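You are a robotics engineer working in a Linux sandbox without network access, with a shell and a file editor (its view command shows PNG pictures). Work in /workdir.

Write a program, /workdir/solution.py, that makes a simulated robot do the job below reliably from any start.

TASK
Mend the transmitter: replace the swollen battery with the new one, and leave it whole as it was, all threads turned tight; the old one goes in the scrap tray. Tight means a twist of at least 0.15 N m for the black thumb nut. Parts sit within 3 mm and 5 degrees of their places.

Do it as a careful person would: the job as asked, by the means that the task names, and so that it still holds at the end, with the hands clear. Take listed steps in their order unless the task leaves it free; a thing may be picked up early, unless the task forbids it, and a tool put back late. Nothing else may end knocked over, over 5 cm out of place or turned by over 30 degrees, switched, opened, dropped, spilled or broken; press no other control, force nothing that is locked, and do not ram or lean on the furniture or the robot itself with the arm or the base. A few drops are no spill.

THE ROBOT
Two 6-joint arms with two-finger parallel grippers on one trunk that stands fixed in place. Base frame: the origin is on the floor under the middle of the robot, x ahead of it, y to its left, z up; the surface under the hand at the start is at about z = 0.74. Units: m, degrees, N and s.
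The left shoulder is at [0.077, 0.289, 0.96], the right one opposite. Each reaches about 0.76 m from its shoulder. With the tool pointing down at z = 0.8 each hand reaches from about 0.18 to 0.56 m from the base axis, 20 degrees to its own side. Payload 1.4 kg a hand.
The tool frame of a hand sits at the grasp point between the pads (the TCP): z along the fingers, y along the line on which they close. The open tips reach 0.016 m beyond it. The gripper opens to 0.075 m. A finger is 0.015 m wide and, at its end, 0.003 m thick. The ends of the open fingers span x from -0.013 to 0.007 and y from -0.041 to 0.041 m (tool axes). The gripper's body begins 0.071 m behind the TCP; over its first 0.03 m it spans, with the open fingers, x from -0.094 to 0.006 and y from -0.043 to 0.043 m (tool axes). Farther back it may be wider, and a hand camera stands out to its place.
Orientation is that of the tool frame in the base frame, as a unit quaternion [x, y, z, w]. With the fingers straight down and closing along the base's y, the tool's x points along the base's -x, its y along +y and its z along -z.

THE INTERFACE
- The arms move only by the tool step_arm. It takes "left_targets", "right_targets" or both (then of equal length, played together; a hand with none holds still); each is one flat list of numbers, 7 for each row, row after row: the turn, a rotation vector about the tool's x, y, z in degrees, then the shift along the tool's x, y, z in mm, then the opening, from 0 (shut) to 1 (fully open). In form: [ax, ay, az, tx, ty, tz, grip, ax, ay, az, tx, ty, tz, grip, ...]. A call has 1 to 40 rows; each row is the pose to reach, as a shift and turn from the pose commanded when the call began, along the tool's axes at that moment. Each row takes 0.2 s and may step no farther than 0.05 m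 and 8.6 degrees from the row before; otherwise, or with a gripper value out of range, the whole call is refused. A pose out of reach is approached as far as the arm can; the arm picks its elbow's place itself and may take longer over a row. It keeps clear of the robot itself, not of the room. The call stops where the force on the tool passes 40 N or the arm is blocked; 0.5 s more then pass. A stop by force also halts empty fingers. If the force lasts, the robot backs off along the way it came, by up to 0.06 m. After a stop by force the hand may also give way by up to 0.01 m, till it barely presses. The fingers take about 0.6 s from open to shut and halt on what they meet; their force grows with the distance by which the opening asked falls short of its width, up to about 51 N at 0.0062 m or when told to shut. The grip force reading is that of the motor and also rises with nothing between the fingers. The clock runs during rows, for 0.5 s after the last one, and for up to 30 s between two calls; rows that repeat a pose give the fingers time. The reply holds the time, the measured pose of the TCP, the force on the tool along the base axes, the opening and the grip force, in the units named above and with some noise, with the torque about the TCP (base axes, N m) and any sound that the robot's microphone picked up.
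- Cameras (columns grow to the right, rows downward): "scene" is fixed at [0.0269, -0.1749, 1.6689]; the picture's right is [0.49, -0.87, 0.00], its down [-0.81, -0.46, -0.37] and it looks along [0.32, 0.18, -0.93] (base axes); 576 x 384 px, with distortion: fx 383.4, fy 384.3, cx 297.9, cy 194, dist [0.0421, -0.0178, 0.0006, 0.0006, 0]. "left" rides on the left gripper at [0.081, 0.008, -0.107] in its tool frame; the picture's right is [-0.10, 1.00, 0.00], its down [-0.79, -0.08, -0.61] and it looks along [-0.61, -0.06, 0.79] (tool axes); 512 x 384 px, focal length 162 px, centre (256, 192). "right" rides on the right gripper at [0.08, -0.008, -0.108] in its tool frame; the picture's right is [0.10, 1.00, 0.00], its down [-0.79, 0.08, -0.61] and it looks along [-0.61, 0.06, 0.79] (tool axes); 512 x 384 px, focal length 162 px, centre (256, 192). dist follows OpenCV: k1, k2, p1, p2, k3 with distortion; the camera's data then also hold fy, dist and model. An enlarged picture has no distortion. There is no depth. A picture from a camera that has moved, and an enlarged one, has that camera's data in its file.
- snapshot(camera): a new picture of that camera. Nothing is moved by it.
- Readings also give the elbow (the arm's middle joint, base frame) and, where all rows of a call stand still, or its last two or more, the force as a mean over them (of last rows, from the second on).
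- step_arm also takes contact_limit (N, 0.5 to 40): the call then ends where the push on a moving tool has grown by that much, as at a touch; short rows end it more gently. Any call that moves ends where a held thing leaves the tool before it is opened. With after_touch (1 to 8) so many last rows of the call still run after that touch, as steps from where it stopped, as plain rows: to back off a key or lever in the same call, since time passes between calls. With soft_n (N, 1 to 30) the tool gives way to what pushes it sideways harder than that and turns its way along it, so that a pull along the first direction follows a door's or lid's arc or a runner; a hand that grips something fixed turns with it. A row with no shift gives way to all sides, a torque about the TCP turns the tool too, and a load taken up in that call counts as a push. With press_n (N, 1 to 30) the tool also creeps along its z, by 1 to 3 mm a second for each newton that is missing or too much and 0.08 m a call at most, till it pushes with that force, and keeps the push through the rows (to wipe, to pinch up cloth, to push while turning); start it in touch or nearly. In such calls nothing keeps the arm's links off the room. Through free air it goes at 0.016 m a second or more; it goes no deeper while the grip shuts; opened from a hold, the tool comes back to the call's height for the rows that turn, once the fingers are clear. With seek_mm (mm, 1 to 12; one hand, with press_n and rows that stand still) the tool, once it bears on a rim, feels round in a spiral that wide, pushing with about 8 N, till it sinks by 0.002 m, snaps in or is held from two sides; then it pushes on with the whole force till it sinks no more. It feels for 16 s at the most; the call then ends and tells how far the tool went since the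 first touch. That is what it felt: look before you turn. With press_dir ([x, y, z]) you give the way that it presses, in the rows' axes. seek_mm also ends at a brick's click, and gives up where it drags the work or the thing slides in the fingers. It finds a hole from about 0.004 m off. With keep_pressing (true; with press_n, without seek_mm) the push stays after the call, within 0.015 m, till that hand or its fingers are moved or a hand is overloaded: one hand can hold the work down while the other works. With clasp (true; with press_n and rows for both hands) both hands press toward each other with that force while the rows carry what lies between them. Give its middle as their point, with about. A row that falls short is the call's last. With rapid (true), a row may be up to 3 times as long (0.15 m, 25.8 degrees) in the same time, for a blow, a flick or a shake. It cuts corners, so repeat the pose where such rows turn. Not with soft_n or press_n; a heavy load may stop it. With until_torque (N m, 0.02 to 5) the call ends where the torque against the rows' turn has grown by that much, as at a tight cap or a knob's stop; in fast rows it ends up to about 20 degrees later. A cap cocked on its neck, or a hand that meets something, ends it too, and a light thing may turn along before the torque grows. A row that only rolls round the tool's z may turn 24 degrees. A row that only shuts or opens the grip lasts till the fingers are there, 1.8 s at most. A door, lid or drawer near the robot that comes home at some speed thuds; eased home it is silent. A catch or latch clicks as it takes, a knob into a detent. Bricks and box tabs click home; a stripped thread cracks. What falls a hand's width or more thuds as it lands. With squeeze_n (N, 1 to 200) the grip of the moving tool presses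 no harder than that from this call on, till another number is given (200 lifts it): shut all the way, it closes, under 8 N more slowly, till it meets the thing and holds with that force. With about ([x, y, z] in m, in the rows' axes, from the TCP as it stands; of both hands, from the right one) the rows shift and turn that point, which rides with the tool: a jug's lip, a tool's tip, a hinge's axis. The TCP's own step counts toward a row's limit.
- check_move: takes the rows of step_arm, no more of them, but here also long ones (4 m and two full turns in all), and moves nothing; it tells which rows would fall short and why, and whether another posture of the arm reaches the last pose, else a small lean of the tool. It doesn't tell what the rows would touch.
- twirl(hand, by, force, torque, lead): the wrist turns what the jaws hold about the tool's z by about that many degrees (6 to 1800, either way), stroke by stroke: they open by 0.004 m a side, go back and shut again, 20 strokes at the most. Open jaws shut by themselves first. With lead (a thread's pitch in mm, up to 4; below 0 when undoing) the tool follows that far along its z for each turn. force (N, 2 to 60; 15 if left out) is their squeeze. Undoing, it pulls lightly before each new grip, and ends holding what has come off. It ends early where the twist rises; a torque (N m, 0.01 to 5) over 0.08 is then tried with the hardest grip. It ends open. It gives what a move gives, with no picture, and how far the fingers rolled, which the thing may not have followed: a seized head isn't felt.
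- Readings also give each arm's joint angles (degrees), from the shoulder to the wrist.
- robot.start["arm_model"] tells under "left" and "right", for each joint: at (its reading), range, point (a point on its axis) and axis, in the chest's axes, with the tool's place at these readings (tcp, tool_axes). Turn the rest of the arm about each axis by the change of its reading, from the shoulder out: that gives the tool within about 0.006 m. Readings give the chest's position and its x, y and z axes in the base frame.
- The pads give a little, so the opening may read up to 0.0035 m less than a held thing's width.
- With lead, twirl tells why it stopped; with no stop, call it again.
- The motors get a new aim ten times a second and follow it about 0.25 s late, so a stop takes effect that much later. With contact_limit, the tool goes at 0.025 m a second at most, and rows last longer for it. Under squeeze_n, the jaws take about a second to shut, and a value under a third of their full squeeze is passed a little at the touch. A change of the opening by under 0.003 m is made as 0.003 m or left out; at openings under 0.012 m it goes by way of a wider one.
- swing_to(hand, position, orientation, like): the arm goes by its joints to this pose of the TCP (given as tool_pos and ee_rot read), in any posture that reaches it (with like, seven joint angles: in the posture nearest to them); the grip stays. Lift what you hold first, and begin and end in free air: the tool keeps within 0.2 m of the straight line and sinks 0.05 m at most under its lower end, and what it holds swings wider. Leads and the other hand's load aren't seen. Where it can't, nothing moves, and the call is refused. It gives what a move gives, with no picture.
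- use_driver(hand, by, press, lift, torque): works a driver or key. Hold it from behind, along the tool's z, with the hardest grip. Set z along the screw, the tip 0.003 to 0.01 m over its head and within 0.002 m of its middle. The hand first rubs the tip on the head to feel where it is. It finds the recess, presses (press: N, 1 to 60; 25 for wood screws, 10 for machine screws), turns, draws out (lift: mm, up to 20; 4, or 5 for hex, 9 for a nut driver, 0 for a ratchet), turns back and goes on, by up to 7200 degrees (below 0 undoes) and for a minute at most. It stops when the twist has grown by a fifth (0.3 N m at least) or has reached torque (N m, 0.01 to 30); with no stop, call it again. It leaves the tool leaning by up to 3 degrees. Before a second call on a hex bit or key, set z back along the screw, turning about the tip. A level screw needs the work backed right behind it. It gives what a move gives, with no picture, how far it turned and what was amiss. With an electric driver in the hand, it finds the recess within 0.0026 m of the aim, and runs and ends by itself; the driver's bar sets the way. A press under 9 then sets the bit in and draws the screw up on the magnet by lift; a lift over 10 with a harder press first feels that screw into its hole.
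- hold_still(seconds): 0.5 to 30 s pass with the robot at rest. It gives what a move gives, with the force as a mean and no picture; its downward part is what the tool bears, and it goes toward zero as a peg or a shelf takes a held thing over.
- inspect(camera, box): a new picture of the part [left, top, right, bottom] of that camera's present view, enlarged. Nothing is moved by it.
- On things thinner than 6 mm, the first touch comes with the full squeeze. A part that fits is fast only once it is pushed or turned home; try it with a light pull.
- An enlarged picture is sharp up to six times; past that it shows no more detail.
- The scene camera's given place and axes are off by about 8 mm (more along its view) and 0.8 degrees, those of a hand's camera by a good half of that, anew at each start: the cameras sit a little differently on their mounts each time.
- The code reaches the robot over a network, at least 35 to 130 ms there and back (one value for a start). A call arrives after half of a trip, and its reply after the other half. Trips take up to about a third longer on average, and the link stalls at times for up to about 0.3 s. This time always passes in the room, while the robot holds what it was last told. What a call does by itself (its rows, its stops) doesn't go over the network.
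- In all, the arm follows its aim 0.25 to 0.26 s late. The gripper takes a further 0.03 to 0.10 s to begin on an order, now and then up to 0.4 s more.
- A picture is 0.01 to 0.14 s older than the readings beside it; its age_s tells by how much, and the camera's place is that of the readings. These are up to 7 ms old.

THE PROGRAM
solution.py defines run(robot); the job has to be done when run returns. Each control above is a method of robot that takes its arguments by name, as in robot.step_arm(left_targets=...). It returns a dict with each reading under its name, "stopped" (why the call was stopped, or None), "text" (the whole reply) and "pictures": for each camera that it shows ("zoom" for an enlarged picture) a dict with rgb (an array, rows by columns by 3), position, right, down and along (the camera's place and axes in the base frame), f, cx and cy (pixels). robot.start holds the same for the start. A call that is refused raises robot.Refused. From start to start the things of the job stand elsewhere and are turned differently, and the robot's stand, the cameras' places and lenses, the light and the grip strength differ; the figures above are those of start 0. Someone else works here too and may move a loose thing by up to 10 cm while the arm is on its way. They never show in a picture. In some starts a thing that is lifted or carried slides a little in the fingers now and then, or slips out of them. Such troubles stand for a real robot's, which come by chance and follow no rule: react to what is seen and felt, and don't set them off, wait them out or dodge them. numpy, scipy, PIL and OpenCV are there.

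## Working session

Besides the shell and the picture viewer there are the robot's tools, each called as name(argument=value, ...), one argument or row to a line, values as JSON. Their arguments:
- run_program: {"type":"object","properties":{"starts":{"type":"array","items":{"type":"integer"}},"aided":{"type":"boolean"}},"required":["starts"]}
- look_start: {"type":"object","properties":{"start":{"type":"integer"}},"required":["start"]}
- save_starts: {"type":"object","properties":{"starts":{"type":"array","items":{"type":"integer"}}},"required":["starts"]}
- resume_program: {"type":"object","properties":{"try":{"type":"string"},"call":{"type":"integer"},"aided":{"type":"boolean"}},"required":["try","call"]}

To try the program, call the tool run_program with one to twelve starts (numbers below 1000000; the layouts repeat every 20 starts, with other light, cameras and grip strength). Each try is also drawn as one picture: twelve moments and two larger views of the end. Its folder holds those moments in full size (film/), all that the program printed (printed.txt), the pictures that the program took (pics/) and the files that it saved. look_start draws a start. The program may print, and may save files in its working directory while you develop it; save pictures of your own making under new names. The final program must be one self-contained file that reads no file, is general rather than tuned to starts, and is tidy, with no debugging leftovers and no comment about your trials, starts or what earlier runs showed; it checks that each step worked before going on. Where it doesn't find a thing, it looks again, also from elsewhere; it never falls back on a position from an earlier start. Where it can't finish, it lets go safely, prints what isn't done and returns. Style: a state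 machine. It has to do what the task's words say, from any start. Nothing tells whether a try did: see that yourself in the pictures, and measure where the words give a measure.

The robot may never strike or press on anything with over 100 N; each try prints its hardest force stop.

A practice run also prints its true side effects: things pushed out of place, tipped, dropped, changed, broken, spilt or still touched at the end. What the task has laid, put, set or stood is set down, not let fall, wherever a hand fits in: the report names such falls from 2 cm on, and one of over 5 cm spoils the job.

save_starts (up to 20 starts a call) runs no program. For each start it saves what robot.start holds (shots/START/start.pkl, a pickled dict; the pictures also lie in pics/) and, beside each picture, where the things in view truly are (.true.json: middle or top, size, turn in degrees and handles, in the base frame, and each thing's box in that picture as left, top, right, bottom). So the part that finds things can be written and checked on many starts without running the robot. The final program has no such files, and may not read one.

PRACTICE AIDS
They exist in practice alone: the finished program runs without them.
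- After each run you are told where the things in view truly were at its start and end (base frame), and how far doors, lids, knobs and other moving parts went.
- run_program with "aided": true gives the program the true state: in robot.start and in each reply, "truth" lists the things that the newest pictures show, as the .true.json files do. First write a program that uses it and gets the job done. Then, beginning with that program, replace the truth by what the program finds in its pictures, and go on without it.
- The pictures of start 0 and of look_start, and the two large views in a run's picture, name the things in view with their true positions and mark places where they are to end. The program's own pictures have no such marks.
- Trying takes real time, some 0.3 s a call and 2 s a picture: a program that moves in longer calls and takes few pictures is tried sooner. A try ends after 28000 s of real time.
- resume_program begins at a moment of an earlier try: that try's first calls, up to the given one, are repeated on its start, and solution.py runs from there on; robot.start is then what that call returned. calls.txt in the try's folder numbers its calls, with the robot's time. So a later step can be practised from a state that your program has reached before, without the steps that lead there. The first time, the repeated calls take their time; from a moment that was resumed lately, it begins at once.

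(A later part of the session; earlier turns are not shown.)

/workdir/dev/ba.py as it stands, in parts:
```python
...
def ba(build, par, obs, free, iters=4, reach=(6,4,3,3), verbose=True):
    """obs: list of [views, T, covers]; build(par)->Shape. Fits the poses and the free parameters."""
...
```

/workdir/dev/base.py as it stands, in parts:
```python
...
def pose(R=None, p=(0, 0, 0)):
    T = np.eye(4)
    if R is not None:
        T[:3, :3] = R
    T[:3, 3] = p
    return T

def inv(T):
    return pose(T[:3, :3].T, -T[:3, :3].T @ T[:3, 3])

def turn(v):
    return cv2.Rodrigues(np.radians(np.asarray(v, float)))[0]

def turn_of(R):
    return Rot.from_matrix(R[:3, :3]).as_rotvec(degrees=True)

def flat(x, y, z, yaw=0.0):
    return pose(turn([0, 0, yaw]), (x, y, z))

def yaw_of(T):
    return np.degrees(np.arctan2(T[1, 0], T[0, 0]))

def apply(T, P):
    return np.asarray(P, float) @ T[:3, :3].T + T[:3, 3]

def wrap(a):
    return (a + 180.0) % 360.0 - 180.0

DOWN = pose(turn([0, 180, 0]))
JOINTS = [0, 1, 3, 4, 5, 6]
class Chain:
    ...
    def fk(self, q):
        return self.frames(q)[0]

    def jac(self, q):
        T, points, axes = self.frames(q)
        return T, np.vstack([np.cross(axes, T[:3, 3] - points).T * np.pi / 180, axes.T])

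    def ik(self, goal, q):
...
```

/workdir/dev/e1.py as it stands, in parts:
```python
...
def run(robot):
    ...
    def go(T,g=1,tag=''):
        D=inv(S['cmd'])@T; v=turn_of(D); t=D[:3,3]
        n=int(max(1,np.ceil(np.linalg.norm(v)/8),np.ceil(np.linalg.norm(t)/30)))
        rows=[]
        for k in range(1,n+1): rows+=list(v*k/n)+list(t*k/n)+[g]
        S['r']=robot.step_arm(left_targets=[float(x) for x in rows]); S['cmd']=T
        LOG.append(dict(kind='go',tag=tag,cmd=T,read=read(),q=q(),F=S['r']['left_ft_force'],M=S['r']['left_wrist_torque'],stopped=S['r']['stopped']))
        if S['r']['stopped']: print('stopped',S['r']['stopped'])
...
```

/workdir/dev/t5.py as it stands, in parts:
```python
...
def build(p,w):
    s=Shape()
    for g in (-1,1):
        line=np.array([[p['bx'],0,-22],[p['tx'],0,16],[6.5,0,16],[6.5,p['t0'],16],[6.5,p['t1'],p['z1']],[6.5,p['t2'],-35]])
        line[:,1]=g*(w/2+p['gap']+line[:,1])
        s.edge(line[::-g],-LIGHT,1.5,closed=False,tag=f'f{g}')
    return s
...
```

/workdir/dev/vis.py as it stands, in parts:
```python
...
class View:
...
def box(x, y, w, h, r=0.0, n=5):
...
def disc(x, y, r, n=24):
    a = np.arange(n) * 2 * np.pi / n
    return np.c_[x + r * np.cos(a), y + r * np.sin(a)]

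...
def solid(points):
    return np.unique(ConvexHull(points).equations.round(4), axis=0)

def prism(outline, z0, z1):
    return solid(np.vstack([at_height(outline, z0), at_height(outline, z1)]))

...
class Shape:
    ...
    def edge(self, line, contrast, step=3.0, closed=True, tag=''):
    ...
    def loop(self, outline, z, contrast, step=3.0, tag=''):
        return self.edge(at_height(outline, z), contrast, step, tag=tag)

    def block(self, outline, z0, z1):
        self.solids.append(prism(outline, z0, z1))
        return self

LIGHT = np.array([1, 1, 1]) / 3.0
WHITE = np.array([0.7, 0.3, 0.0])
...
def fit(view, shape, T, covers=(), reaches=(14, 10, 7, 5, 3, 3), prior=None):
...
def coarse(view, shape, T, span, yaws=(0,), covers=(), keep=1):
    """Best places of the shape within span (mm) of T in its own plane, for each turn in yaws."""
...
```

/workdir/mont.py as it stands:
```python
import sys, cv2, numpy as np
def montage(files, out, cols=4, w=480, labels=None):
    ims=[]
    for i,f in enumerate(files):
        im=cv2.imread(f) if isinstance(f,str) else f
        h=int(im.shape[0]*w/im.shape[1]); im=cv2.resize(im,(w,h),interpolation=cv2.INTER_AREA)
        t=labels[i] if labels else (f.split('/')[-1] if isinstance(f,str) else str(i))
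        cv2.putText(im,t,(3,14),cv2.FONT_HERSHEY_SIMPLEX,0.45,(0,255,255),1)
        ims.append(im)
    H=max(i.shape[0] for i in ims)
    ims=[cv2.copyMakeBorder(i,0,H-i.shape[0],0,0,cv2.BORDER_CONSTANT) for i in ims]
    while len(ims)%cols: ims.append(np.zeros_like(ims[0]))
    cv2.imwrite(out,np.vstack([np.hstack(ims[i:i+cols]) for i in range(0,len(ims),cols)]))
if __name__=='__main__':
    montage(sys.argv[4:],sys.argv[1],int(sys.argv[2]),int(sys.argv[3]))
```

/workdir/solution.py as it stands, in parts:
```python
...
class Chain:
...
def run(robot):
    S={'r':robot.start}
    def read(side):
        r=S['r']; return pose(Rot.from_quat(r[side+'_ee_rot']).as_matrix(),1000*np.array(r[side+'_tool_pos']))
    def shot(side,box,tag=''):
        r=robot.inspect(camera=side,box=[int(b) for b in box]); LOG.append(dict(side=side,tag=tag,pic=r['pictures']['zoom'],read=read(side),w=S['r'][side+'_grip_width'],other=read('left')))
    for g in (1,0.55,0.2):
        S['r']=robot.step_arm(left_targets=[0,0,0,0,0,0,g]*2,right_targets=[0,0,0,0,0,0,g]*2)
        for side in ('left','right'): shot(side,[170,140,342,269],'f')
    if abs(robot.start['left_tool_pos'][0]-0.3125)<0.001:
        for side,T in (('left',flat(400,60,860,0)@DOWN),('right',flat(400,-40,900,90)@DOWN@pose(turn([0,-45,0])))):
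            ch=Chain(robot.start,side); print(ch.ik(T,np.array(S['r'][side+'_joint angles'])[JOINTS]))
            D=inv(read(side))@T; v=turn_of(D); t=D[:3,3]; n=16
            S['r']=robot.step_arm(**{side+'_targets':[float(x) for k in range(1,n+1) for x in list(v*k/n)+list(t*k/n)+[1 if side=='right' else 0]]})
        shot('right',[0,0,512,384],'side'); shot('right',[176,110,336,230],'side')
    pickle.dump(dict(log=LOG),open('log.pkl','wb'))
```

```bash
cd /workdir
cat > dev/arm.py <<'EOF'
from vis import *
LOG=[]
TABLE = 740.0
OPEN = 75.0
SLACK = np.array([0.30, 0.60, 0.48, 0.45, 0.45, 0.48])

def fingers(width):
    s = Shape()
    for g in (-1, 1):
        line = np.array([[-26.4, 0.2, -12], [-6.7, 0.2, 16], [6.5, 0.2, 16], [6.5, 2.75, 16], [6.5, 7.65, -11.5], [6.5, 17.4, -35]])
        line[:, 1] = g * (width / 2 + line[:, 1])
        s.edge(line[::-g], -LIGHT, 1.5, closed=False)
    return s

def hand_solids(width):
    solids = [prism(box(-44, 0, 104, 130), -200, -66)]
    for g in (-1, 1):
        for levels in (((17, -7.5, 3.6), (-11.5, -28, 8.5)), ((-11.5, -28, 8.5), (-70, -85, 34))):
            solids.append(solid([(x, g * (width / 2 + y), z) for z, back, thick in levels for x in (back, 7.3) for y in (-0.6, thick)]))
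    return solids

class Arm:
    def __init__(self, robot, side):
        self.robot, self.side = robot, side
        self.chain = Chain(robot.start, side)
        self.lean, self.lift = np.eye(3), 0.0
        self.grip = OPEN
        self.note(robot.start)
        self.aim = self.q.copy()
        self.mount = inv(self.read) @ View(robot.start['pictures'][side]).told

    def note(self, reply):
        self.reply = reply
        self.read = pose(Rot.from_quat(reply[self.side + '_ee_rot']).as_matrix(), 1000 * np.array(reply[self.side + '_tool_pos']))
        q = np.array(reply[self.side + '_joint angles'])[JOINTS]
        exact = self.chain.ik(self.read, q)
        self.q = exact if exact is not None and np.abs(exact - q).max() < 1.5 else q
        self.width = 1000 * reply[self.side + '_grip_width']
        self.force = np.array(reply[self.side + '_ft_force'])

    def error_at(self, p):
        d = p - self.chain.points[0]
        R = turn([0, 0, np.degrees(np.arctan2(d[1], d[0]))])
        return R @ self.lean @ R.T

    @property
    def tool(self):
        p = self.read[:3, 3]
        return pose(self.error_at(p) @ self.read[:3, :3], p + (0, 0, self.lift))

    @property
    def eye(self):
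        return self.tool @ self.mount

    def joints_for(self, T, q=None):
        p = T[:3, 3] - (0, 0, self.lift)
        return self.chain.ik(pose(self.error_at(p).T @ T[:3, :3], p), self.q if q is None else q)

    def level(self, seen, height=TABLE):
        """Correct lean and height from a thing, seen at this pose by the camera, that lies level."""
        up = (self.eye @ seen)[:3, 2]
        p = self.read[:3, 3]
        fix = turn(np.degrees(np.cross(up, [0, 0, 1])))
        d = p - self.chain.points[0]
        R = turn([0, 0, np.degrees(np.arctan2(d[1], d[0]))])
        self.lean = R.T @ fix @ R @ self.lean
        self.lift += height - (self.eye @ seen)[2, 3]

    def send(self, aims, **options):
        while aims:
            base, rows, last = inv(self.chain.fk(self.aim)), [], np.eye(4)
            for q in aims[:40]:
                D = base @ self.chain.fk(q)
                rows += [*turn_of(D), *D[:3, 3], self.grip / OPEN]
            self.aim, aims = aims[:40][-1], aims[40:]
            self.note(self.robot.step_arm(**{self.side + '_targets': [float(x) for x in rows]}, **options))
            LOG.append(dict(kind='go',side=self.side,aim=self.aim.copy(),q=self.q.copy(),read=self.read,tool=self.tool,F=self.force,M=self.reply[self.side+'_wrist_torque'],w=self.width,t=self.reply['time_s'],stopped=self.reply['stopped']))
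            if self.reply['stopped']:
                self.aim = self.q.copy()
                return False
        return True

    def move(self, goal, step=30.0, free=True, **options):
        start = self.tool
        v, d = turn_of(goal @ inv(start)), goal[:3, 3] - start[:3, 3]
        n = int(max(1, np.ceil(np.linalg.norm(v) / 6.5), np.ceil(np.linalg.norm(d) / step)))
        q, slack, aims = self.q, self.aim - self.q, []
        for k in np.arange(1, n + 1) / n:
            nxt = self.joints_for(pose(turn(v * k) @ start[:3, :3], start[:3, 3] + d * k), q)
            slack = np.where(np.abs(nxt - q) > 0.03, np.sign(nxt - q) * SLACK, slack.clip(-SLACK,SLACK))
            q = nxt
            aims.append(q + slack)
        ok = self.send(aims, **options)
        return ok

    def miss(self, goal):
        return goal[:3, 3] - self.tool[:3, 3], turn_of(goal @ inv(self.tool))

    def jaws(self, width, **options):
        self.grip = width
        self.send([self.aim], **options)

    def picture(self, points=None, margin=8):
        if points is None:
            return View(self.robot.snapshot(camera=self.side)['pictures'][self.side])
        P = apply(inv(self.eye), points)
        uv = P[:, :2] / np.maximum(P[:, 2:], 20) * 161.7 + (256, 192)
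        lo, hi = uv.min(0) - margin, uv.max(0) + margin
        half = min(256, max((hi[0] - lo[0]) / 2, (hi[1] - lo[1]) * 2 / 3, 44)) * np.array([1, 0.75])
        mid = ((lo + hi) / 2).clip(half, (512, 384) - half)
        pic = self.robot.inspect(camera=self.side, box=[int(round(x)) for x in (*(mid - half), *(mid + half))])['pictures']['zoom']
        LOG.append(dict(kind='pic',side=self.side,pic=pic,read=self.read,tool=self.tool,mount=self.mount,w=self.width,q=self.q.copy()))
        return View(pic)

    def calibrate(self):
        shape = fingers(self.width)
        view = self.picture(apply(self.tool, shape.P), 16)
        told = inv(self.mount)
        T, quality = fit(view, shape, told, reaches=(40, 30, 20, 14, 10, 7, 5, 3, 3), prior=(told, np.array([.05, .05, .05, 30, 30, 30])))
        self.mount = inv(T)
        return quality
EOF
cat > dev/e3.py <<'EOF'
np.set_printoptions(precision=2,suppress=True,linewidth=160)
def run(robot):
    a=Arm(robot,'left')
    print(a.calibrate())
    rng=np.random.default_rng(0)
    c=np.array([330,380,830.])
    for k in range(8):
        goal=flat(*(c+rng.uniform(-1,1,3)*[90,20,20]),rng.uniform(-10,30))@DOWN
        for it in range(5):
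            a.move(goal); print(k,it,*a.miss(goal),a.aim-a.q)
    a.jaws(0)
    for x in (280,480):
        a.move(flat(x,380,800,0)@DOWN)
        for z in (780,770,765,760,755,750,745,740,735,730,740,750,760,770):
            a.move(flat(x,380,z,0)@DOWN); print('press',z,a.tool[:3,3],a.force,a.reply['left_wrist_torque'],a.aim-a.q)
    pickle.dump(dict(log=LOG,start={k:v for k,v in robot.start.items() if k!='pictures'}),open('log.pkl','wb'))
    print('-'*1600)
EOF
cat > build.sh <<'EOF'
#!/bin/bash
# usage: build.sh file1 file2 ... (in dev/) -> solution.py
cd /workdir/dev; cat "$@" | grep -v -E '^from (base|vis|arm|parts|ba|job|job2) import' > ../solution.py
EOF
chmod +x build.sh; ./build.sh base.py vis.py arm.py e3.py
```

```text
(no output)
```

run_program(
  starts=[8,13],
  aided=true,
)

```text
start 8: the program ran to its end; ended at 64 s after 72 calls; force stops 0; side effects: none; picture: runs/006_start8/film.png
truly, at the start (base frame, m): transmitter housing middle [0.453, 0.177, 0.766], turned -84.0 degrees; screen board middle [0.416, 0.173, 0.774], turned -84.0 degrees; orange key pad middle [0.384, 0.17, 0.776], turned -84.0 degrees; white face plate middle [0.416, 0.173, 0.785], turned -84.0 degrees; new battery middle [0.454, -0.202, 0.749], turned 85.0 degrees; black thumb nut middle [0.37, 0.23, 0.786], turned -84.0 degrees; black thumb nut middle [0.383, 0.107, 0.786], turned -84.0 degrees; blue stick knob middle [0.426, 0.232, 0.79], turned -84.0 degrees; blue stick knob middle [0.438, 0.117, 0.79], turned -84.0 degrees; scrap top [0.37, -0.061, 0.744], turned -73.0 degrees; scrap tray middle [0.37, -0.061, 0.754], turned -73.0 degrees; leaflet middle [0.721, 0.185, 0.873], turned -94.0 degrees
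truly, at the end (base frame, m): transmitter housing middle [0.453, 0.177, 0.766], turned -84.0 degrees; screen board middle [0.416, 0.173, 0.774], turned -84.0 degrees; orange key pad middle [0.384, 0.17, 0.776], turned -84.0 degrees; white face plate middle [0.416, 0.173, 0.785], turned -84.0 degrees; new battery middle [0.454, -0.202, 0.749], turned 85.0 degrees; black thumb nut middle [0.37, 0.23, 0.786], turned -84.0 degrees; black thumb nut middle [0.383, 0.107, 0.786], turned -84.0 degrees; blue stick knob middle [0.426, 0.232, 0.79], turned -84.0 degrees; blue stick knob middle [0.438, 0.117, 0.79], turned -84.0 degrees; scrap top [0.37, -0.061, 0.744], turned -73.0 degrees; scrap tray middle [0.37, -0.061, 0.754], turned -73.0 degrees; leaflet middle [0.721, 0.185, 0.873], turned -94.0 degrees
  1.4] [0.0, -0.01, 0.03] [ 0.15  1.18 -0.3  -1.23 -0.34 -0.29]
press 745 [479.7 381.1 755. ] [ 0.1 -0.9  4.7] [-0.03, 0.08, -0.03] [-0.21  1.77  0.69 -1.78  0.22  0.23]
press 740 [480.  379.1 754.6] [-3.4 -0.5  8.1] [0.03, -0.03, 0.03] [ 0.15  2.3   0.78 -2.44 -0.56 -0.63]
press 735 [479.9 381.  754.3] [-3.7 -0.5  9.4] [0.02, 0.05, 0.0] [-0.16  2.66  1.23 -3.38 -0.47 -0.57]
press 730 [480.2 379.3 754.1] [-2.4 -0.6 10.5] [-0.01, 0.05, 0.03] [ 0.15  3.27  1.23 -3.97 -0.58 -0.51]
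press 740 [480.  381.1 754.9] [2.2 0.5 8.9] [0.03, 0.07, 0.02] [-0.15  2.11  1.21 -2.81 -0.47 -0.56]
press 750 [480.1 379.  755.3] [-1.2 -0.7  3.3] [0.04, -0.01, 0.02] [ 0.2   1.07  0.87 -1.44 -0.36 -0.46]
press 760 [476.5 380.5 757.2] [ 4.2 -0.8 -0.7] [-0.03, 0.0, 0.01] [-0.22 -1.08  0.53 -0.03  0.29 -0.39]
press 770 [477.8 378.1 764.9] [ 1.1 -0.4 -1.6] [0.04, -0.02, -0.02] [ 0.22 -1.32 -0.47  0.43 -0.23  0.17]
----------------------------------------------------------------------------------------------------------------------------------------------------------------------------------------------------------------------------------------------------------------------------------------------------------------------------------------------------------------------------------------------------------------------------------------------------------------------------------------------------------------------------------------------------------------------------------------------------------------------------------------------------------------------------------------------------------------------------------------------------------------------------------------------------------------------------------------------------------------------------------------------------------------------------------------------------------------------------------------------------------------------------------------------------------------------------------------------------------------------------------------------------------------------------------------------------------------------------------------------------------------------------------------------------------------------------------------------------------------------------------------------------------------------------------------------------------------------------------------------------------------------------------------------------------------------------------------------------------------------------------------------------------------

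start 13: the program ran to its end; ended at 64 s after 72 calls; force stops 0; side effects: none; picture: runs/006_start13/film.png
truly, at the start (base frame, m): transmitter housing middle [0.368, 0.163, 0.766], turned -96.0 degrees; screen board middle [0.33, 0.167, 0.774], turned -96.0 degrees; orange key pad middle [0.299, 0.171, 0.776], turned -96.0 degrees; white face plate middle [0.33, 0.167, 0.785], turned -96.0 degrees; new battery middle [0.48, -0.013, 0.749], turned -156.0 degrees; black thumb nut middle [0.297, 0.233, 0.786], turned -96.0 degrees; black thumb nut middle [0.284, 0.11, 0.786], turned -96.0 degrees; blue stick knob middle [0.352, 0.223, 0.79], turned -96.0 degrees; blue stick knob middle [0.34, 0.108, 0.79], turned -96.0 degrees; scrap top [0.268, -0.049, 0.744], turned -91.0 degrees; scrap tray middle [0.268, -0.049, 0.754], turned -91.0 degrees; leaflet middle [0.688, -0.045, 0.873], turned -82.0 degrees
truly, at the end (base frame, m): transmitter housing middle [0.368, 0.163, 0.766], turned -96.0 degrees; screen board middle [0.33, 0.167, 0.774], turned -96.0 degrees; orange key pad middle [0.299, 0.171, 0.776], turned -96.0 degrees; white face plate middle [0.33, 0.167, 0.785], turned -96.0 degrees; new battery middle [0.48, -0.013, 0.749], turned -156.0 degrees; black thumb nut middle [0.297, 0.233, 0.786], turned -96.0 degrees; black thumb nut middle [0.284, 0.11, 0.786], turned -96.0 degrees; blue stick knob middle [0.352, 0.223, 0.79], turned -96.0 degrees; blue stick knob middle [0.34, 0.108, 0.79], turned -96.0 degrees; scrap top [0.268, -0.049, 0.744], turned -91.0 degrees; scrap tray middle [0.268, -0.049, 0.754], turned -91.0 degrees; leaflet middle [0.688, -0.045, 0.873], turned -82.0 degrees
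 5.1] [0.06, 0.08, -0.01] [-0.13  1.25  0.57 -0.85 -0.39 -0.31]
press 745 [481.3 379.7 755.1] [-2.1  0.1  5.3] [-0.01, 0.0, -0.01] [ 0.12  1.74  0.81 -1.63  0.15  0.42]
press 740 [480.9 381.4 755. ] [-0.6 -0.6  8.3] [0.03, 0.05, 0.01] [-0.17  2.41  0.74 -2.16 -0.5  -0.35]
press 735 [481.1 379.8 755.2] [1.5 0.1 8.7] [0.0, 0.01, -0.03] [ 0.22  3.04  0.8  -2.85 -0.5   0.52]
press 730 [480.7 381.4 754.8] [ 0.  -0.4 10.8] [0.03, 0.03, -0.06] [-0.18  3.64  0.78 -3.41 -0.62  0.37]
press 740 [481.3 379.4 754.8] [-0.4 -0.8  8.8] [0.09, 0.02, 0.04] [ 0.11  2.4   0.7  -2.1  -0.62 -0.33]
press 750 [481.6 381.5 755.3] [-4.3 -1.7  4.1] [0.04, 0.02, 0.01] [-0.15  1.13 -0.13 -0.97 -0.5   0.4 ]
press 760 [476.9 379.  756.7] [ 0.7  0.3 -1. ] [0.04, -0.04, 0.04] [ 0.27 -1.21  0.06 -0.09 -0.27 -0.05]
press 770 [478.7 381.  768.7] [ 1.6  0.3 -1.5] [-0.02, -0.01, -0.04] [-0.2  -0.94 -0.23  0.11  0.26  0.35]
-------------------------------------------------------------------------------------------------------------------------------------------------------------------------------------------------------------------------------------------------------------------------------------------------------------------------------------------------------------------------------------------------------------------------------------------------------------------------------------------------------------------------------------------------------------------------------------------------------------------------------------------------------------------------------------------------------------------------------------------------------------------------------------------------------------------------------------------------------------------------------------------------------------------------------------------------------------------------------------------------------------------------------------------------------------------------------------------------------------------------------------------------------------------------------------------------------------------------------------------------------------------------------------------------------------------------------------------------------------------------------------------------------------------------------------------------------------------------------------------------------------------------------------------------------------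---------------------------------------------------------------------------------------------------
```

```bash
cd /workdir; head -70 runs/006_start8/printed.txt | cut -c1-150
```

```text
0.9785714285714285
0 0 [1.55 0.49 0.64] [ 0.42 -0.49 -0.05] [-0.17  0.34 -0.34 -0.89 -0.13 -0.4 ]
0 1 [0.45 0.89 0.84] [-0.01 -0.11 -0.05] [ 0.16 -0.69  0.37 -0.36  0.42  0.29]
0 2 [ 0.65 -1.31 -0.26] [-0.  -0.   0.3] [-0.1  -0.48 -0.59  0.44  0.42  0.02]
0 3 [ 0.95 -0.31  0.04] [-0.36 -0.2   0.06] [ 0.18  0.63 -0.6   0.4   0.03  0.43]
0 4 [ 0.15 -0.81  0.64] [ 0.1  -0.24 -0.05] [-0.13  0.31 -0.24 -0.64 -0.4  -0.36]
1 0 [0.19 1.11 1.27] [ 0.13 -0.09 -0.05] [-0.4   0.46 -0.6   0.58 -0.3   0.33]
1 1 [ 0.09 -0.79 -1.13] [-0.21 -0.15 -0.05] [-0.28 -0.6  -0.22  0.1   0.21 -0.51]
1 2 [-1.21 -1.19 -0.63] [-0.04  0.23 -0.05] [-0.15 -0.63  0.73 -0.44 -0.42 -0.39]
1 3 [-1.81  0.71 -0.63] [0.19 0.26 0.18] [ 0.21 -0.66  0.78 -0.48 -0.16  0.57]
1 4 [-0.61 -1.49  0.17] [-0.26  0.19 -0.27] [-0.17 -0.58  0.46 -0.19  0.25  0.34]
2 0 [-0.55  0.3   0.33] [ 0.34 -0.03  0.09] [ 0.37 -0.81  0.7  -0.58 -0.13 -0.31]
2 1 [0.55 0.   0.33] [-0.12 -0.1   0.09] [ 0.24 -0.59  0.36 -0.4   0.3   0.51]
2 2 [ 1.95  0.1  -0.17] [ 0.2  -0.36 -0.49] [-0.12 -0.59 -0.51  0.07 -0.36  0.17]
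2 3 [-0.75 -1.    0.43] [-0.33  0.14 -0.02] [ 0.29 -0.64 -0.51 -0.14  0.17 -0.51]
2 4 [-0.35  0.5   0.03] [0.12 0.1  0.09] [ 0.26 -0.57 -0.5   0.51 -0.3  -0.42]
3 0 [ 1.83 -1.06  1.19] [-0.01 -0.23  0.  ] [ 0.48  0.61 -0.84  0.57  0.41  0.67]
3 1 [0.43 0.54 0.99] [ 0.11 -0.12 -0.22] [ 0.29  0.48 -0.56  0.52 -0.36  0.25]
3 2 [ 0.73 -0.56  0.49] [-0.   -0.11  0.46] [ 0.33 -0.61 -0.61  0.48  0.43  0.02]
3 3 [ 0.53 -0.36  0.09] [-0.11  0.    0.  ] [ 0.32 -0.5  -0.66  0.55  0.32  0.5 ]
3 4 [0.83 2.04 0.19] [ 0.34 -0.24 -0.22] [ 0.17  0.55 -0.49  0.22 -0.15  0.13]
4 0 [ 0.47 -1.04 -0.51] [-0.35  0.09 -0.2 ] [-0.25  0.84 -0.72 -0.28  0.13  0.33]
4 1 [1.37 2.36 0.99] [ 0.25 -0.33  0.37] [ 0.04  0.53 -0.69  0.35 -0.28 -0.37]
4 2 [-0.43 -0.94  0.69] [-0.24  0.21 -0.32] [-0.22 -0.56 -0.67 -0.03  0.26  0.24]
4 3 [1.07 1.96 0.69] [ 0.47 -0.2   0.48] [ 0.18  0.56 -0.64  0.35 -0.04 -0.12]
4 4 [-0.63 -0.34  0.69] [-0.14  0.34 -0.2 ] [-0.27 -0.49 -0.77  0.09  0.39  0.3 ]
5 0 [ 1.2  -1.13  0.42] [-0.32 -0.16 -0.44] [-0.12 -0.56  0.3   0.54  0.03  0.22]
5 1 [2.7  1.27 1.22] [ 0.31 -0.54  0.15] [ 0.27  0.44 -0.78  0.31 -0.33 -0.36]
5 2 [0.1  0.37 0.82] [-0.21 -0.15 -0.21] [ 0.06 -0.75 -0.56 -0.28  0.2   0.06]
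5 3 [ 0.2   0.07 -0.18] [-0.02  0.11  0.02] [-0.29 -0.42 -0.6   0.5  -0.43 -0.45]
5 4 [ 0.2  -0.03 -0.08] [ 0.32  0.16 -0.1 ] [-0.    0.7  -0.55  0.47 -0.07 -0.26]
6 0 [ 1.67 -0.05  0.49] [-0.25 -0.42 -0.09] [ 0.23  0.57 -0.61  0.28  0.1   0.32]
6 1 [-0.93 -1.45  1.29] [-0.03  0.11 -0.2 ] [-0.08  0.3  -0.39 -0.15 -0.45 -0.47]
6 2 [0.27 0.65 1.09] [ 0.25 -0.05  0.27] [ 0.28 -0.74  0.38  0.58 -0.22 -0.21]
6 3 [0.77 0.25 1.19] [-0.16 -0.28 -0.09] [ 0.18 -0.75 -0.6   0.5   0.21  0.28]
6 4 [ 0.87 -0.95  0.59] [ 0.03 -0.11 -0.2 ] [-0.08 -0.65 -0.59  0.49 -0.45 -0.46]
7 0 [-0.1   0.92  0.44] [0.22 0.13 0.06] [ 0.26  0.64 -0.64 -0.27 -0.2  -0.46]
7 1 [ 1.3  -2.08  0.24] [-0.33 -0.36 -0.06] [-0.11  0.47 -0.42  0.25  0.04 -0.33]
7 2 [-0.1   0.92  0.84] [0.34 0.13 0.06] [ 0.31 -0.62  0.31 -0.22 -0.09  0.55]
7 3 [0.1  0.22 0.24] [-0.23 -0.01 -0.17] [ 0.19 -0.56 -0.6   0.58  0.23  0.19]
7 4 [0.9  0.12 0.64] [ 0.46 -0.09  0.06] [-0.09  0.53 -0.57  0.4  -0.03 -0.22]
press 780 [278.7 378.1 779. ] [0.3 0.1 0.5] [-0.02, 0.06, 0.01] [-0.45  0.76 -0.07 -0.01 -0.2  -0.63]
press 770 [278.9 379.6 769.3] [-1.6 -0.6  0.7] [-0.04, 0.0, 0.03] [-0.36  0.38 -0.06 -0.57  0.35 -0.65]
press 765 [280.  378.9 763.6] [ 0.2 -0.2  1.3] [-0.04, 0.08, 0.01] [-0.32  0.22  0.56 -0.36 -0.15 -0.62]
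press 760 [278.4 380.5 758.3] [0.9 0.6 0. ] [-0.04, 0.06, 0.0] [-0.2   0.3   0.27 -0.16  0.38 -0.03]
press 755 [278.4 378.4 755.5] [-2.   0.5  4.5] [0.0, 0.04, -0.03] [ 0.1   0.71  0.16 -0.82 -0.44  0.17]
press 750 [278.  380.  755.3] [-0.9 -1.6 11. ] [0.05, 0.06, 0.07] [-0.07  1.66  0.59 -2.02 -0.32 -0.48]
press 745 [278.3 379.1 755.1] [-1.6 -0.6 13.9] [0.0, 0.09, 0.03] [-0.13  2.61  0.75 -3.18 -0.04 -0.57]
press 740 [278.1 379.9 754.6] [-0.7 -1.8 20.2] [0.04, -0.12, -0.04] [-0.37  3.23  1.32 -4.8  -0.72 -0.55]
press 735 [278.  380.  754.4] [-1.3 -1.1 25.4] [0.02, -0.2, -0.01] [-0.38  4.2   1.49 -6.05 -0.75 -0.45]
press 730 [278.1 380.  754.1] [ 0.1 -0.2 31.2] [-0.03, -0.25, -0.1] [-0.28  5.09  1.74 -7.33 -0.67  0.27]
press 740 [278.1 380.  754.7] [ 1.7 -0.7 22.3] [-0.04, -0.17, -0.07] [-0.28  3.05  1.6  -5.16 -0.67 -0.6 ]
press 750 [278.1 380.  755.5] [ 3.5 -0.3 12.1] [0.02, -0.06, 0.01] [-0.27  1.2   1.26 -2.85 -0.64 -0.58]
press 760 [277.  379.5 758.3] [ 2.8 -0.9 -1.4] [-0.02, 0.01, 0.03] [-0.2  -0.77  0.02 -0.18 -0.44 -0.3 ]
press 770 [279.3 379.  769.4] [-0.7  0.  -0.9] [0.04, -0.02, -0.02] [ 0.18 -0.86 -0.37  0.24 -0.43  0.14]
press 780 [478.5 381.5 781.5] [ 2.  -0.3  0.9] [0.03, 0.05, 0.01] [-0.13  1.56 -0.9   0.47  0.3  -0.42]
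press 770 [480.7 378.4 769.8] [-2.6  0.6  1. ] [-0.02, 0.02, -0.04] [ 0.17  1.07 -1.33  0.48 -0.24  0.35]
press 765 [477.6 381.2 764.9] [-3.5 -0.8  0.8] [0.0, -0.04, 0.04] [-0.2   0.65 -0.69  0.2   0.15 -0.5 ]
press 760 [484.4 378.9 762.4] [-1.1  0.7  0.5] [0.02, 0.02, 0.0] [ 0.15  0.95 -0.38  0.1  -0.16 -0.29]
press 755 [479.9 381.6 756.2] [2.  0.3 0.1] [-0.06, 0.02, -0.02] [-0.12  1.19 -0.29  0.23  0.3   0.21]
press 750 [480.2 378.7 755.3] [-3.5 -0.1  1.4] [0.0, -0.01, 0.03] [ 0.15  1.18 -0.3  -1.23 -0.34 -0.29]
press 745 [479.7 381.1 755. ] [ 0.1 -0.9  4.7] [-0.03, 0.08, -0.03] [-0.21  1.77  0.69 -1.78  0.22  0.23]
press 740 [480.  379.1 754.6] [-3.4 -0.5  8.1] [0.03, -0.03, 0.03] [ 0.15  2.3   0.78 -2.44 -0.56 -0.63]
press 735 [479.9 381.  754.3] [-3.7 -0.5  9.4] [0.02, 0.05, 0.0] [-0.16  2.66  1.23 -3.38 -0.47 -0.57]
press 730 [480.2 379.3 754.1] [-2.4 -0.6 10.5] [-0.01, 0.05, 0.03] [ 0.15  3.27  1.23 -3.97 -0.58 -0.51]
press 740 [480.  381.1 754.9] [2.2 0.5 8.9] [0.03, 0.07, 0.02] [-0.15  2.11  1.21 -2.81 -0.47 -0.56]
press 750 [480.1 379.  755.3] [-1.2 -0.7  3.3] [0.04, -0.01, 0.02] [ 0.2   1.07  0.87 -1.44 -0.36 -0.46]
press 760 [476.5 380.5 757.2] [ 4.2 -0.8 -0.7] [-0.03, 0.0, 0.01] [-0.22 -1.08  0.53 -0.03  0.29 -0.39]
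press 770 [477.8 378.1 764.9] [ 1.1 -0.4 -1.6] [0.04, -0.02, -0.02] [ 0.22 -1.32 -0.47  0.43 -0.23  0.17]
------------------------------------------------------------------------------------------------------------------------------------------------------
```

```bash
cd /workdir
cd dev; python3 - <<'EOF'
s=open('arm.py').read()
s=s.replace("""            slack = np.where(np.abs(nxt - q) > 0.03, np.sign(nxt - q) * SLACK, slack.clip(-SLACK,SLACK))
            q = nxt
            aims.append(q + slack)
        ok = self.send(aims, **options)
        return ok
""","""            slack = np.where(np.abs(nxt - q) > 0.04, np.sign(nxt - q) * SLACK * (0.7 + 0.3 * np.minimum(1, np.abs(nxt - q))), slack.clip(-SLACK,SLACK) * 0.7)
            q = nxt
            aims.append(q + slack + self.strain(q, push))
        ok = self.send(aims, **options)
        return ok

    def strain(self, q, push):
        J = self.chain.jac(q)[1]
        torque = J[:3].T @ push[:3] * 0.18 / np.pi + (J[3:].T @ push[3:] if len(push) > 3 else 0)
        return np.degrees(torque / STIFFNESS)

    def settle(self, goal, within=0.7, tries=5):
        for _ in range(tries):
            d, v = self.miss(goal)
            if np.linalg.norm(d[:2]) < within and abs(d[2]) < 1.5 * within and np.linalg.norm(v) < within + 0.3:
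                return True
            self.move(goal)
        return False
""").replace("free=True, **options","push=(0, 0, 0), **options").replace("OPEN = 75.0\n","OPEN = 75.0\nSTIFFNESS = np.array([80, 80, 80, 10, 10, 10])\n").replace("[0.30, 0.60, 0.48, 0.45, 0.45, 0.48]","[0.28, 0.62, 0.52, 0.45, 0.40, 0.45]")
open('arm.py','w').write(s)
EOF
cat > parts.py <<'EOF'
from vis import *
STICKS = [(-58, 16), (58, 16)]
STUDS = [(-62, -40), (62, -40)]

def plate_shape():
    s = Shape().loop(box(0, 0, 190, 130, 23.8, 4), 39, WHITE, 4)
    s.loop(box(0, 27.9, 47.8, 33.8), 39, -LIGHT).loop(box(0, -32, 43.2, 18.3), 39, -np.array([0, 0.3, 0.7]))
    for x in range(-18, 19, 6):
        s.loop(box(x, -55, 1.85, 7.9), 39, -LIGHT, 4)
    for x, y in STICKS:
        s.loop(disc(x, y, 21.9), 39, -LIGHT)
    return s.block(box(0, -2.5, 15, 14), 39, 57)
EOF
cat > e4.py <<'EOF'
np.set_printoptions(precision=2,suppress=True,linewidth=160)
def tell(a,tag):
    r=a.reply
    print(tag,'t',r['time_s'],'p',a.tool[:3,3],'F',a.force,'M',r[a.side+'_wrist_torque'],'w',round(a.width,1),'gf',r[a.side+'_grip_force'],'sl',a.aim-a.q,r['stopped'],[l for l in r['text'].split('\n') if not l.startswith(('left_','right_','chest','time','left joints','right joints'))])
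def truth(r,names):
    for t in r['truth']:
        if any(n in t['name'] for n in names): print('   ',t['name'],t.get('centre'),t.get('yaw'),t.get('tilt'),t.get('size'))
def run(robot):
    try: run2(robot)
    finally: pickle.dump(dict(log=LOG,start={k:v for k,v in robot.start.items() if k!='pictures'}),open('log.pkl','wb'))
def run2(robot):
    a=Arm(robot,'left'); print(a.calibrate())
    P={t['name']:t for t in robot.start['truth']}['white face plate']; S={'TX':flat(P['centre'][0]*1000,P['centre'][1]*1000,740,P['yaw'])}
    plate=plate_shape()
    def look(span=0):
        v=a.picture(apply(S['TX'],plate.P),10); T=inv(a.eye)@S['TX']; cov=[(hand_solids(a.width),inv(a.mount))]
        if span: T=coarse(v,plate,T,span,(-4,0,4))[0]
        T,q=fit(v,plate,T,cov)
        a.level(T); W=a.eye@T; new=flat(*W[:3,3],yaw_of(W)); print('look',round(q,2),(inv(S['TX'])@new)[:3,3],round(yaw_of(new),2)); S['TX']=new
    def at(x,y,z,yaw=90): return S['TX']@flat(x,y,z,yaw)@DOWN
    a.grip=42
    a.move(at(0,20,130)); look(25)
    for n,(x,y) in enumerate(STICKS):
        a.move(at(x,y,90)); look(); a.move(at(x,y,80)); a.settle(at(x,y,75)); a.move(at(x,y,59)); a.settle(at(x,y,59)); look(); tell(a,'at knob'); print(*a.miss(at(x,y,59)))
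        a.jaws(0); tell(a,'gripped'); g=a.tool; 
        for f in (2,4,6,8,11,14,18,22):
            a.move(g,push=(0,0,f)); tell(a,f'pull {f}')
            if a.tool[2,3]>g[2,3]+5: break
        look(8); truth(robot.snapshot(camera='scene'),['housing','knob'])
        if n==0:
            a.move(at(x,y,100)); tell(a,'up'); look(8);a.picture(apply(a.tool,[[-20,-20,0],[20,20,20]]));truth(robot.snapshot(camera='scene'),['housing','knob'])
        break
EOF
../build.sh base.py vis.py arm.py parts.py e4.py
```

```text
(no output)
```

run_program(
  starts=[8],
  aided=true,
)

```text
start 8: the program ran to its end; ended at 17 s after 27 calls; force stops 0; side effects: rc knob is still touched; picture: runs/007_start8/film.png
truly, at the start (base frame, m): transmitter housing middle [0.453, 0.177, 0.766], turned -84.0 degrees; screen board middle [0.416, 0.173, 0.774], turned -84.0 degrees; orange key pad middle [0.384, 0.17, 0.776], turned -84.0 degrees; white face plate middle [0.416, 0.173, 0.785], turned -84.0 degrees; new battery middle [0.454, -0.202, 0.749], turned 85.0 degrees; black thumb nut middle [0.37, 0.23, 0.786], turned -84.0 degrees; black thumb nut middle [0.383, 0.107, 0.786], turned -84.0 degrees; blue stick knob middle [0.426, 0.232, 0.79], turned -84.0 degrees; blue stick knob middle [0.438, 0.117, 0.79], turned -84.0 degrees; scrap top [0.37, -0.061, 0.744], turned -73.0 degrees; scrap tray middle [0.37, -0.061, 0.754], turned -73.0 degrees; leaflet middle [0.721, 0.185, 0.873], turned -94.0 degrees
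truly, at the end (base frame, m): transmitter housing middle [0.449, 0.192, 0.791], turned -83.0 degrees; screen board middle [0.412, 0.186, 0.798], turned -83.0 degrees; orange key pad middle [0.38, 0.183, 0.801], turned -83.0 degrees; white face plate middle [0.412, 0.186, 0.81], turned -83.0 degrees; new battery middle [0.454, -0.202, 0.749], turned 85.0 degrees; black thumb nut middle [0.365, 0.242, 0.816], turned -83.0 degrees; black thumb nut middle [0.38, 0.119, 0.806], turned -83.0 degrees; blue stick knob middle [0.421, 0.245, 0.819], turned -83.0 degrees; blue stick knob middle [0.435, 0.13, 0.81], turned -83.0 degrees; scrap top [0.37, -0.061, 0.744], turned -73.0 degrees; scrap tray middle [0.37, -0.061, 0.754], turned -73.0 degrees; leaflet middle [0.721, 0.185, 0.873], turned -94.0 degrees
0.9714285714285714
look 0.98 [ 2.61 -1.14  0.  ] -81.18
look 0.95 [-2.23  3.79  0.  ] -80.96
look 0.93 [ 0.63 -0.05  0.  ] -80.87
at knob t 9.6 p [424.9 233.4 799. ] F [-0.8  0.3  0.9] M [-0.02, 0.04, 0.0] w 42.0 gf 0.0 sl [-0.11  0.53  0.18 -0.18 -0.3   0.06] None []
[ 0.29 -1.16  0.  ] [-0.02  0.02 -0.16]
gripped t 10.7 p [425.2 232.6 798.9] F [ 0.2 -0.1  1.1] M [0.08, 0.02, 0.02] w 23.4 gf 55.3 sl [-0.07  0.4   0.36 -0.26  0.06  0.1 ] None []
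pull 2 t 11.4 p [424.9 232.3 799.3] F [ 0.  -0.1 -1.3] M [0.06, 0.03, 0.02] w 23.4 gf 55.2 sl [-0.11 -0.14 -0.05  0.27 -0.11  0.13] None []
pull 4 t 12.2 p [424.1 232.8 799.5] F [-3.3  0.4 -3.9] M [0.12, -0.03, 0.0] w 23.4 gf 55.0 sl [-0.17 -0.48 -0.92  0.9  -0.34  0.35] None []
pull 6 t 13.0 p [425.1 233.  799.8] F [-2.5 -0.2 -4.8] M [0.16, 0.05, -0.03] w 23.4 gf 54.9 sl [-0.06 -0.93 -1.13  0.99 -0.18  0.19] None []
pull 8 t 13.8 p [424.7 232.2 800.7] F [-1.7 -0.5 -4.9] M [0.23, -0.01, 0.01] w 23.4 gf 54.7 sl [ 0.14 -1.38 -1.25  1.21 -0.72 -0.27] None []
pull 11 t 14.6 p [424.1 232.7 801.1] F [ 0.9  0.  -5.9] M [0.24, -0.04, -0.02] w 23.4 gf 54.9 sl [-0.18 -2.05 -0.95  1.78 -1.08  0.23] None []
pull 14 t 15.3 p [423.4 235.  804.2] F [ 4.1 -0.2 -6.6] M [0.29, -0.01, -0.03] w 23.4 gf 54.2 sl [-0.17 -2.43 -1.16  1.76 -1.64 -0.38] None []
look 0.93 [-2.98 -1.15  0.  ] -80.75
    transmitter housing [0.453, 0.182, 0.77] -84.0 2 [0.194, 0.205, 0.052]
    blue stick knob [0.425, 0.237, 0.795] -84.0 1 [0.025, 0.025, 0.018]
    blue stick knob [0.438, 0.121, 0.792] -84.0 2 [0.025, 0.025, 0.018]
up t 16.5 p [419.6  241.9  823.94] F [-0.9 -0.7 -7.2] M [0.29, -0.04, -0.04] w 23.4 gf 55.1 sl [ 0.31 -2.24 -1.95  2.11 -1.57  0.44] None []
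look 0.26 [ 6.54 -2.64  0.  ] -80.65
    transmitter housing [0.449, 0.192, 0.791] -83.0 4 [0.194, 0.205, 0.052]
    blue stick knob [0.421, 0.245, 0.819] -83.0 4 [0.025, 0.025, 0.018]
    blue stick knob [0.435, 0.13, 0.81] -83.0 4 [0.025, 0.025, 0.018]
```

```bash
cd /workdir; R=$(ls -d runs/* | tail -1); cat $R/printed.txt | cut -c1-250; python3 mont.py m.png 3 450 $(ls $R/pics/*zoom.png | tail -6)
```

```text
0.9714285714285714
look 0.98 [ 2.61 -1.14  0.  ] -81.18
look 0.95 [-2.23  3.79  0.  ] -80.96
look 0.93 [ 0.63 -0.05  0.  ] -80.87
at knob t 9.6 p [424.9 233.4 799. ] F [-0.8  0.3  0.9] M [-0.02, 0.04, 0.0] w 42.0 gf 0.0 sl [-0.11  0.53  0.18 -0.18 -0.3   0.06] None []
[ 0.29 -1.16  0.  ] [-0.02  0.02 -0.16]
gripped t 10.7 p [425.2 232.6 798.9] F [ 0.2 -0.1  1.1] M [0.08, 0.02, 0.02] w 23.4 gf 55.3 sl [-0.07  0.4   0.36 -0.26  0.06  0.1 ] None []
pull 2 t 11.4 p [424.9 232.3 799.3] F [ 0.  -0.1 -1.3] M [0.06, 0.03, 0.02] w 23.4 gf 55.2 sl [-0.11 -0.14 -0.05  0.27 -0.11  0.13] None []
pull 4 t 12.2 p [424.1 232.8 799.5] F [-3.3  0.4 -3.9] M [0.12, -0.03, 0.0] w 23.4 gf 55.0 sl [-0.17 -0.48 -0.92  0.9  -0.34  0.35] None []
pull 6 t 13.0 p [425.1 233.  799.8] F [-2.5 -0.2 -4.8] M [0.16, 0.05, -0.03] w 23.4 gf 54.9 sl [-0.06 -0.93 -1.13  0.99 -0.18  0.19] None []
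pull 8 t 13.8 p [424.7 232.2 800.7] F [-1.7 -0.5 -4.9] M [0.23, -0.01, 0.01] w 23.4 gf 54.7 sl [ 0.14 -1.38 -1.25  1.21 -0.72 -0.27] None []
pull 11 t 14.6 p [424.1 232.7 801.1] F [ 0.9  0.  -5.9] M [0.24, -0.04, -0.02] w 23.4 gf 54.9 sl [-0.18 -2.05 -0.95  1.78 -1.08  0.23] None []
pull 14 t 15.3 p [423.4 235.  804.2] F [ 4.1 -0.2 -6.6] M [0.29, -0.01, -0.03] w 23.4 gf 54.2 sl [-0.17 -2.43 -1.16  1.76 -1.64 -0.38] None []
look 0.93 [-2.98 -1.15  0.  ] -80.75
    transmitter housing [0.453, 0.182, 0.77] -84.0 2 [0.194, 0.205, 0.052]
    blue stick knob [0.425, 0.237, 0.795] -84.0 1 [0.025, 0.025, 0.018]
    blue stick knob [0.438, 0.121, 0.792] -84.0 2 [0.025, 0.025, 0.018]
up t 16.5 p [419.6  241.9  823.94] F [-0.9 -0.7 -7.2] M [0.29, -0.04, -0.04] w 23.4 gf 55.1 sl [ 0.31 -2.24 -1.95  2.11 -1.57  0.44] None []
look 0.26 [ 6.54 -2.64  0.  ] -80.65
    transmitter housing [0.449, 0.192, 0.791] -83.0 4 [0.194, 0.205, 0.052]
    blue stick knob [0.421, 0.245, 0.819] -83.0 4 [0.025, 0.025, 0.018]
    blue stick knob [0.435, 0.13, 0.81] -83.0 4 [0.025, 0.025, 0.018]
```

View /workdir/m.png

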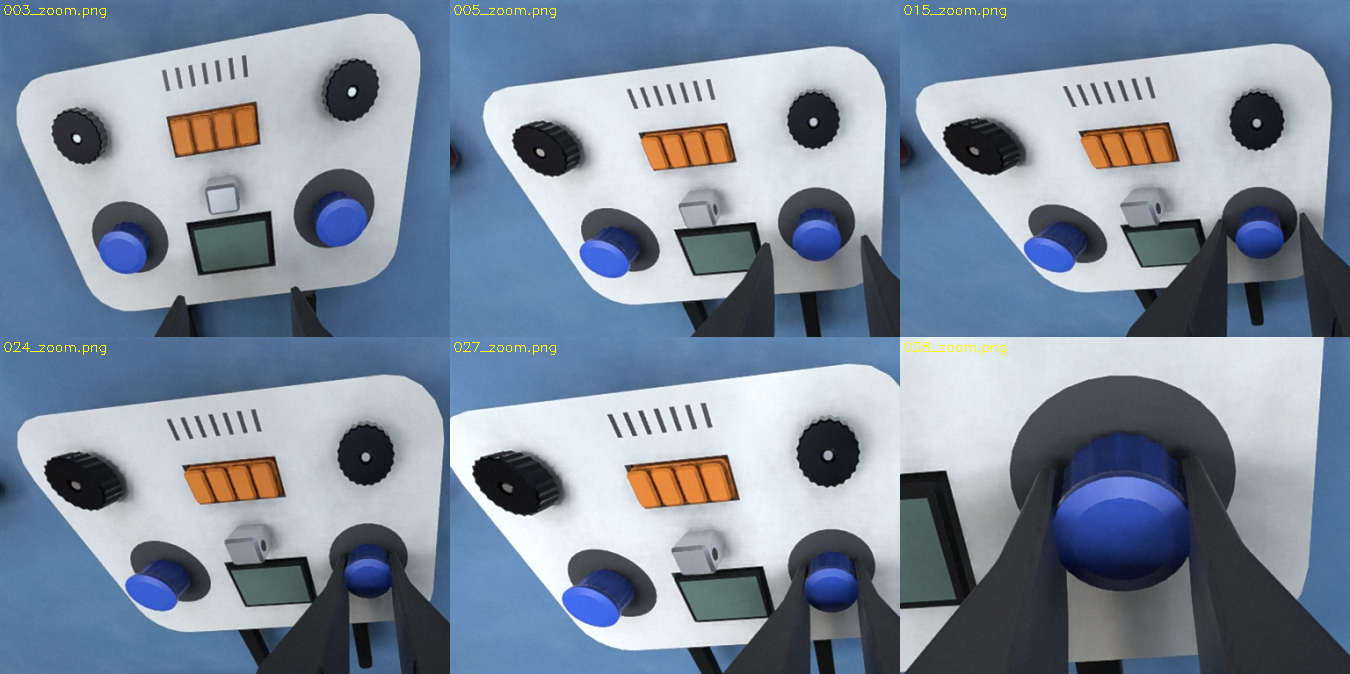

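```bash
cd /workdir
cd dev; cat > e5.py <<'EOF'
np.set_printoptions(precision=2,suppress=True,linewidth=160)
def tell(a,tag):
    r=a.reply
    print(tag,'t',r['time_s'],'p',a.tool[:3,3].round(1),round(wrap(yaw_of(a.tool)+180),1),'F',a.force,'M',r[a.side+'_wrist_torque'],'w',round(a.width,1),'gf',r[a.side+'_grip_force'],'sl',(a.aim-a.q).round(1),r['stopped'],[l for l in r['text'].split('\n') if not l.startswith(('left_','right_','chest','time','left joints','right joints'))])
def truth(r,names):
    for t in r['truth']:
        if any(n in t['name'] for n in names): print('   ',t['name'],t.get('centre'),t.get('yaw'),t.get('tilt'),t.get('size'))
def run(robot):
    try: run2(robot)
    finally: pickle.dump(dict(log=LOG,start={k:v for k,v in robot.start.items() if k!='pictures'}),open('log.pkl','wb'))
def run2(robot):
    a=Arm(robot,'left'); b=Arm(robot,'right'); print(a.calibrate(),b.calibrate())
    P={t['name']:t for t in robot.start['truth']}['white face plate']; S={k:flat(P['centre'][0]*1000,P['centre'][1]*1000,740,P['yaw']) for k in (a,b)}
    plate=plate_shape()
    def look(a,span=0):
        v=a.picture(apply(S[a],plate.P),10); T=inv(a.eye)@S[a]; cov=[(hand_solids(a.width),inv(a.mount))]
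        if span: T=coarse(v,plate,T,span,(-4,0,4))[0]
        T,q=fit(v,plate,T,cov)
        a.level(T); W=a.eye@T; new=flat(*W[:3,3],yaw_of(W)); print('look',round(q,2),(inv(S[a])@new)[:3,3],round(yaw_of(new),2)); S[a]=new
    def at(a,x,y,z,yaw=90,tilt=0,roll=0): return S[a]@flat(x,y,z,yaw)@pose(turn([0,-tilt,0]))@DOWN@pose(turn([0,0,roll]))
    a.grip=42
    a.move(at(a,0,20,130)); look(a,25)
    x,y=STICKS[0]
    a.move(at(a,x,y,90)); look(a); a.settle(at(a,x,y,75)); a.move(at(a,x,y,59)); a.settle(at(a,x,y,59))
    a.jaws(0); tell(a,'gripped'); g=a.tool
    for ang in (8,16,-8,-16,0):
        a.move(g@pose(turn([0,0,ang])),push=(0,0,4)); tell(a,f'twist {ang}'); truth(robot.snapshot(camera='scene'),['housing','knob'])
    a.jaws(42); a.move(at(a,x,y,100)); look(a,15)
    a.settle(at(a,x,y,75,100)); a.move(at(a,x,y,59,100)); a.settle(at(a,x,y,59,100))
    b.grip=0
    tip=pose(None,(-6.5,0,-16))
    def hold(z): return at(b,22,-8,z,150,45)@tip
    b.move(at(b,110,-60,140,150,40)); look(b,30); b.move(hold(85)); look(b); b.settle(hold(50),1.5); b.move(hold(39)); tell(b,'touch')
    h=b.tool
    b.move(h,push=(0,0,-10)); tell(b,'hold');b.move(h,push=(0,0,-22)); tell(b,'hold')
    robot.inspect(camera='scene',box=[150,60,450,260])
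    a.jaws(0); g=a.tool
    for f in (4,7,9,11,13,15,17,19,22,25,28):
        a.move(g,push=(0,0,f)); tell(a,f'pull {f}')
        if a.tool[2,3]>g[2,3]+6: break
    truth(robot.snapshot(camera='scene'),['housing','knob'])
    a.move(at(a,x,y,100,100)); tell(a,'up'); look(a);a.picture(apply(a.tool,[[-20,-20,0],[20,20,50]]));b.picture(apply(S[b],[[x-20,y-20,30],[x+20,y+20,100]]));truth(robot.snapshot(camera='scene'),['housing','knob'])
EOF
../build.sh base.py vis.py arm.py parts.py e5.py
```

```text
(no output)
```

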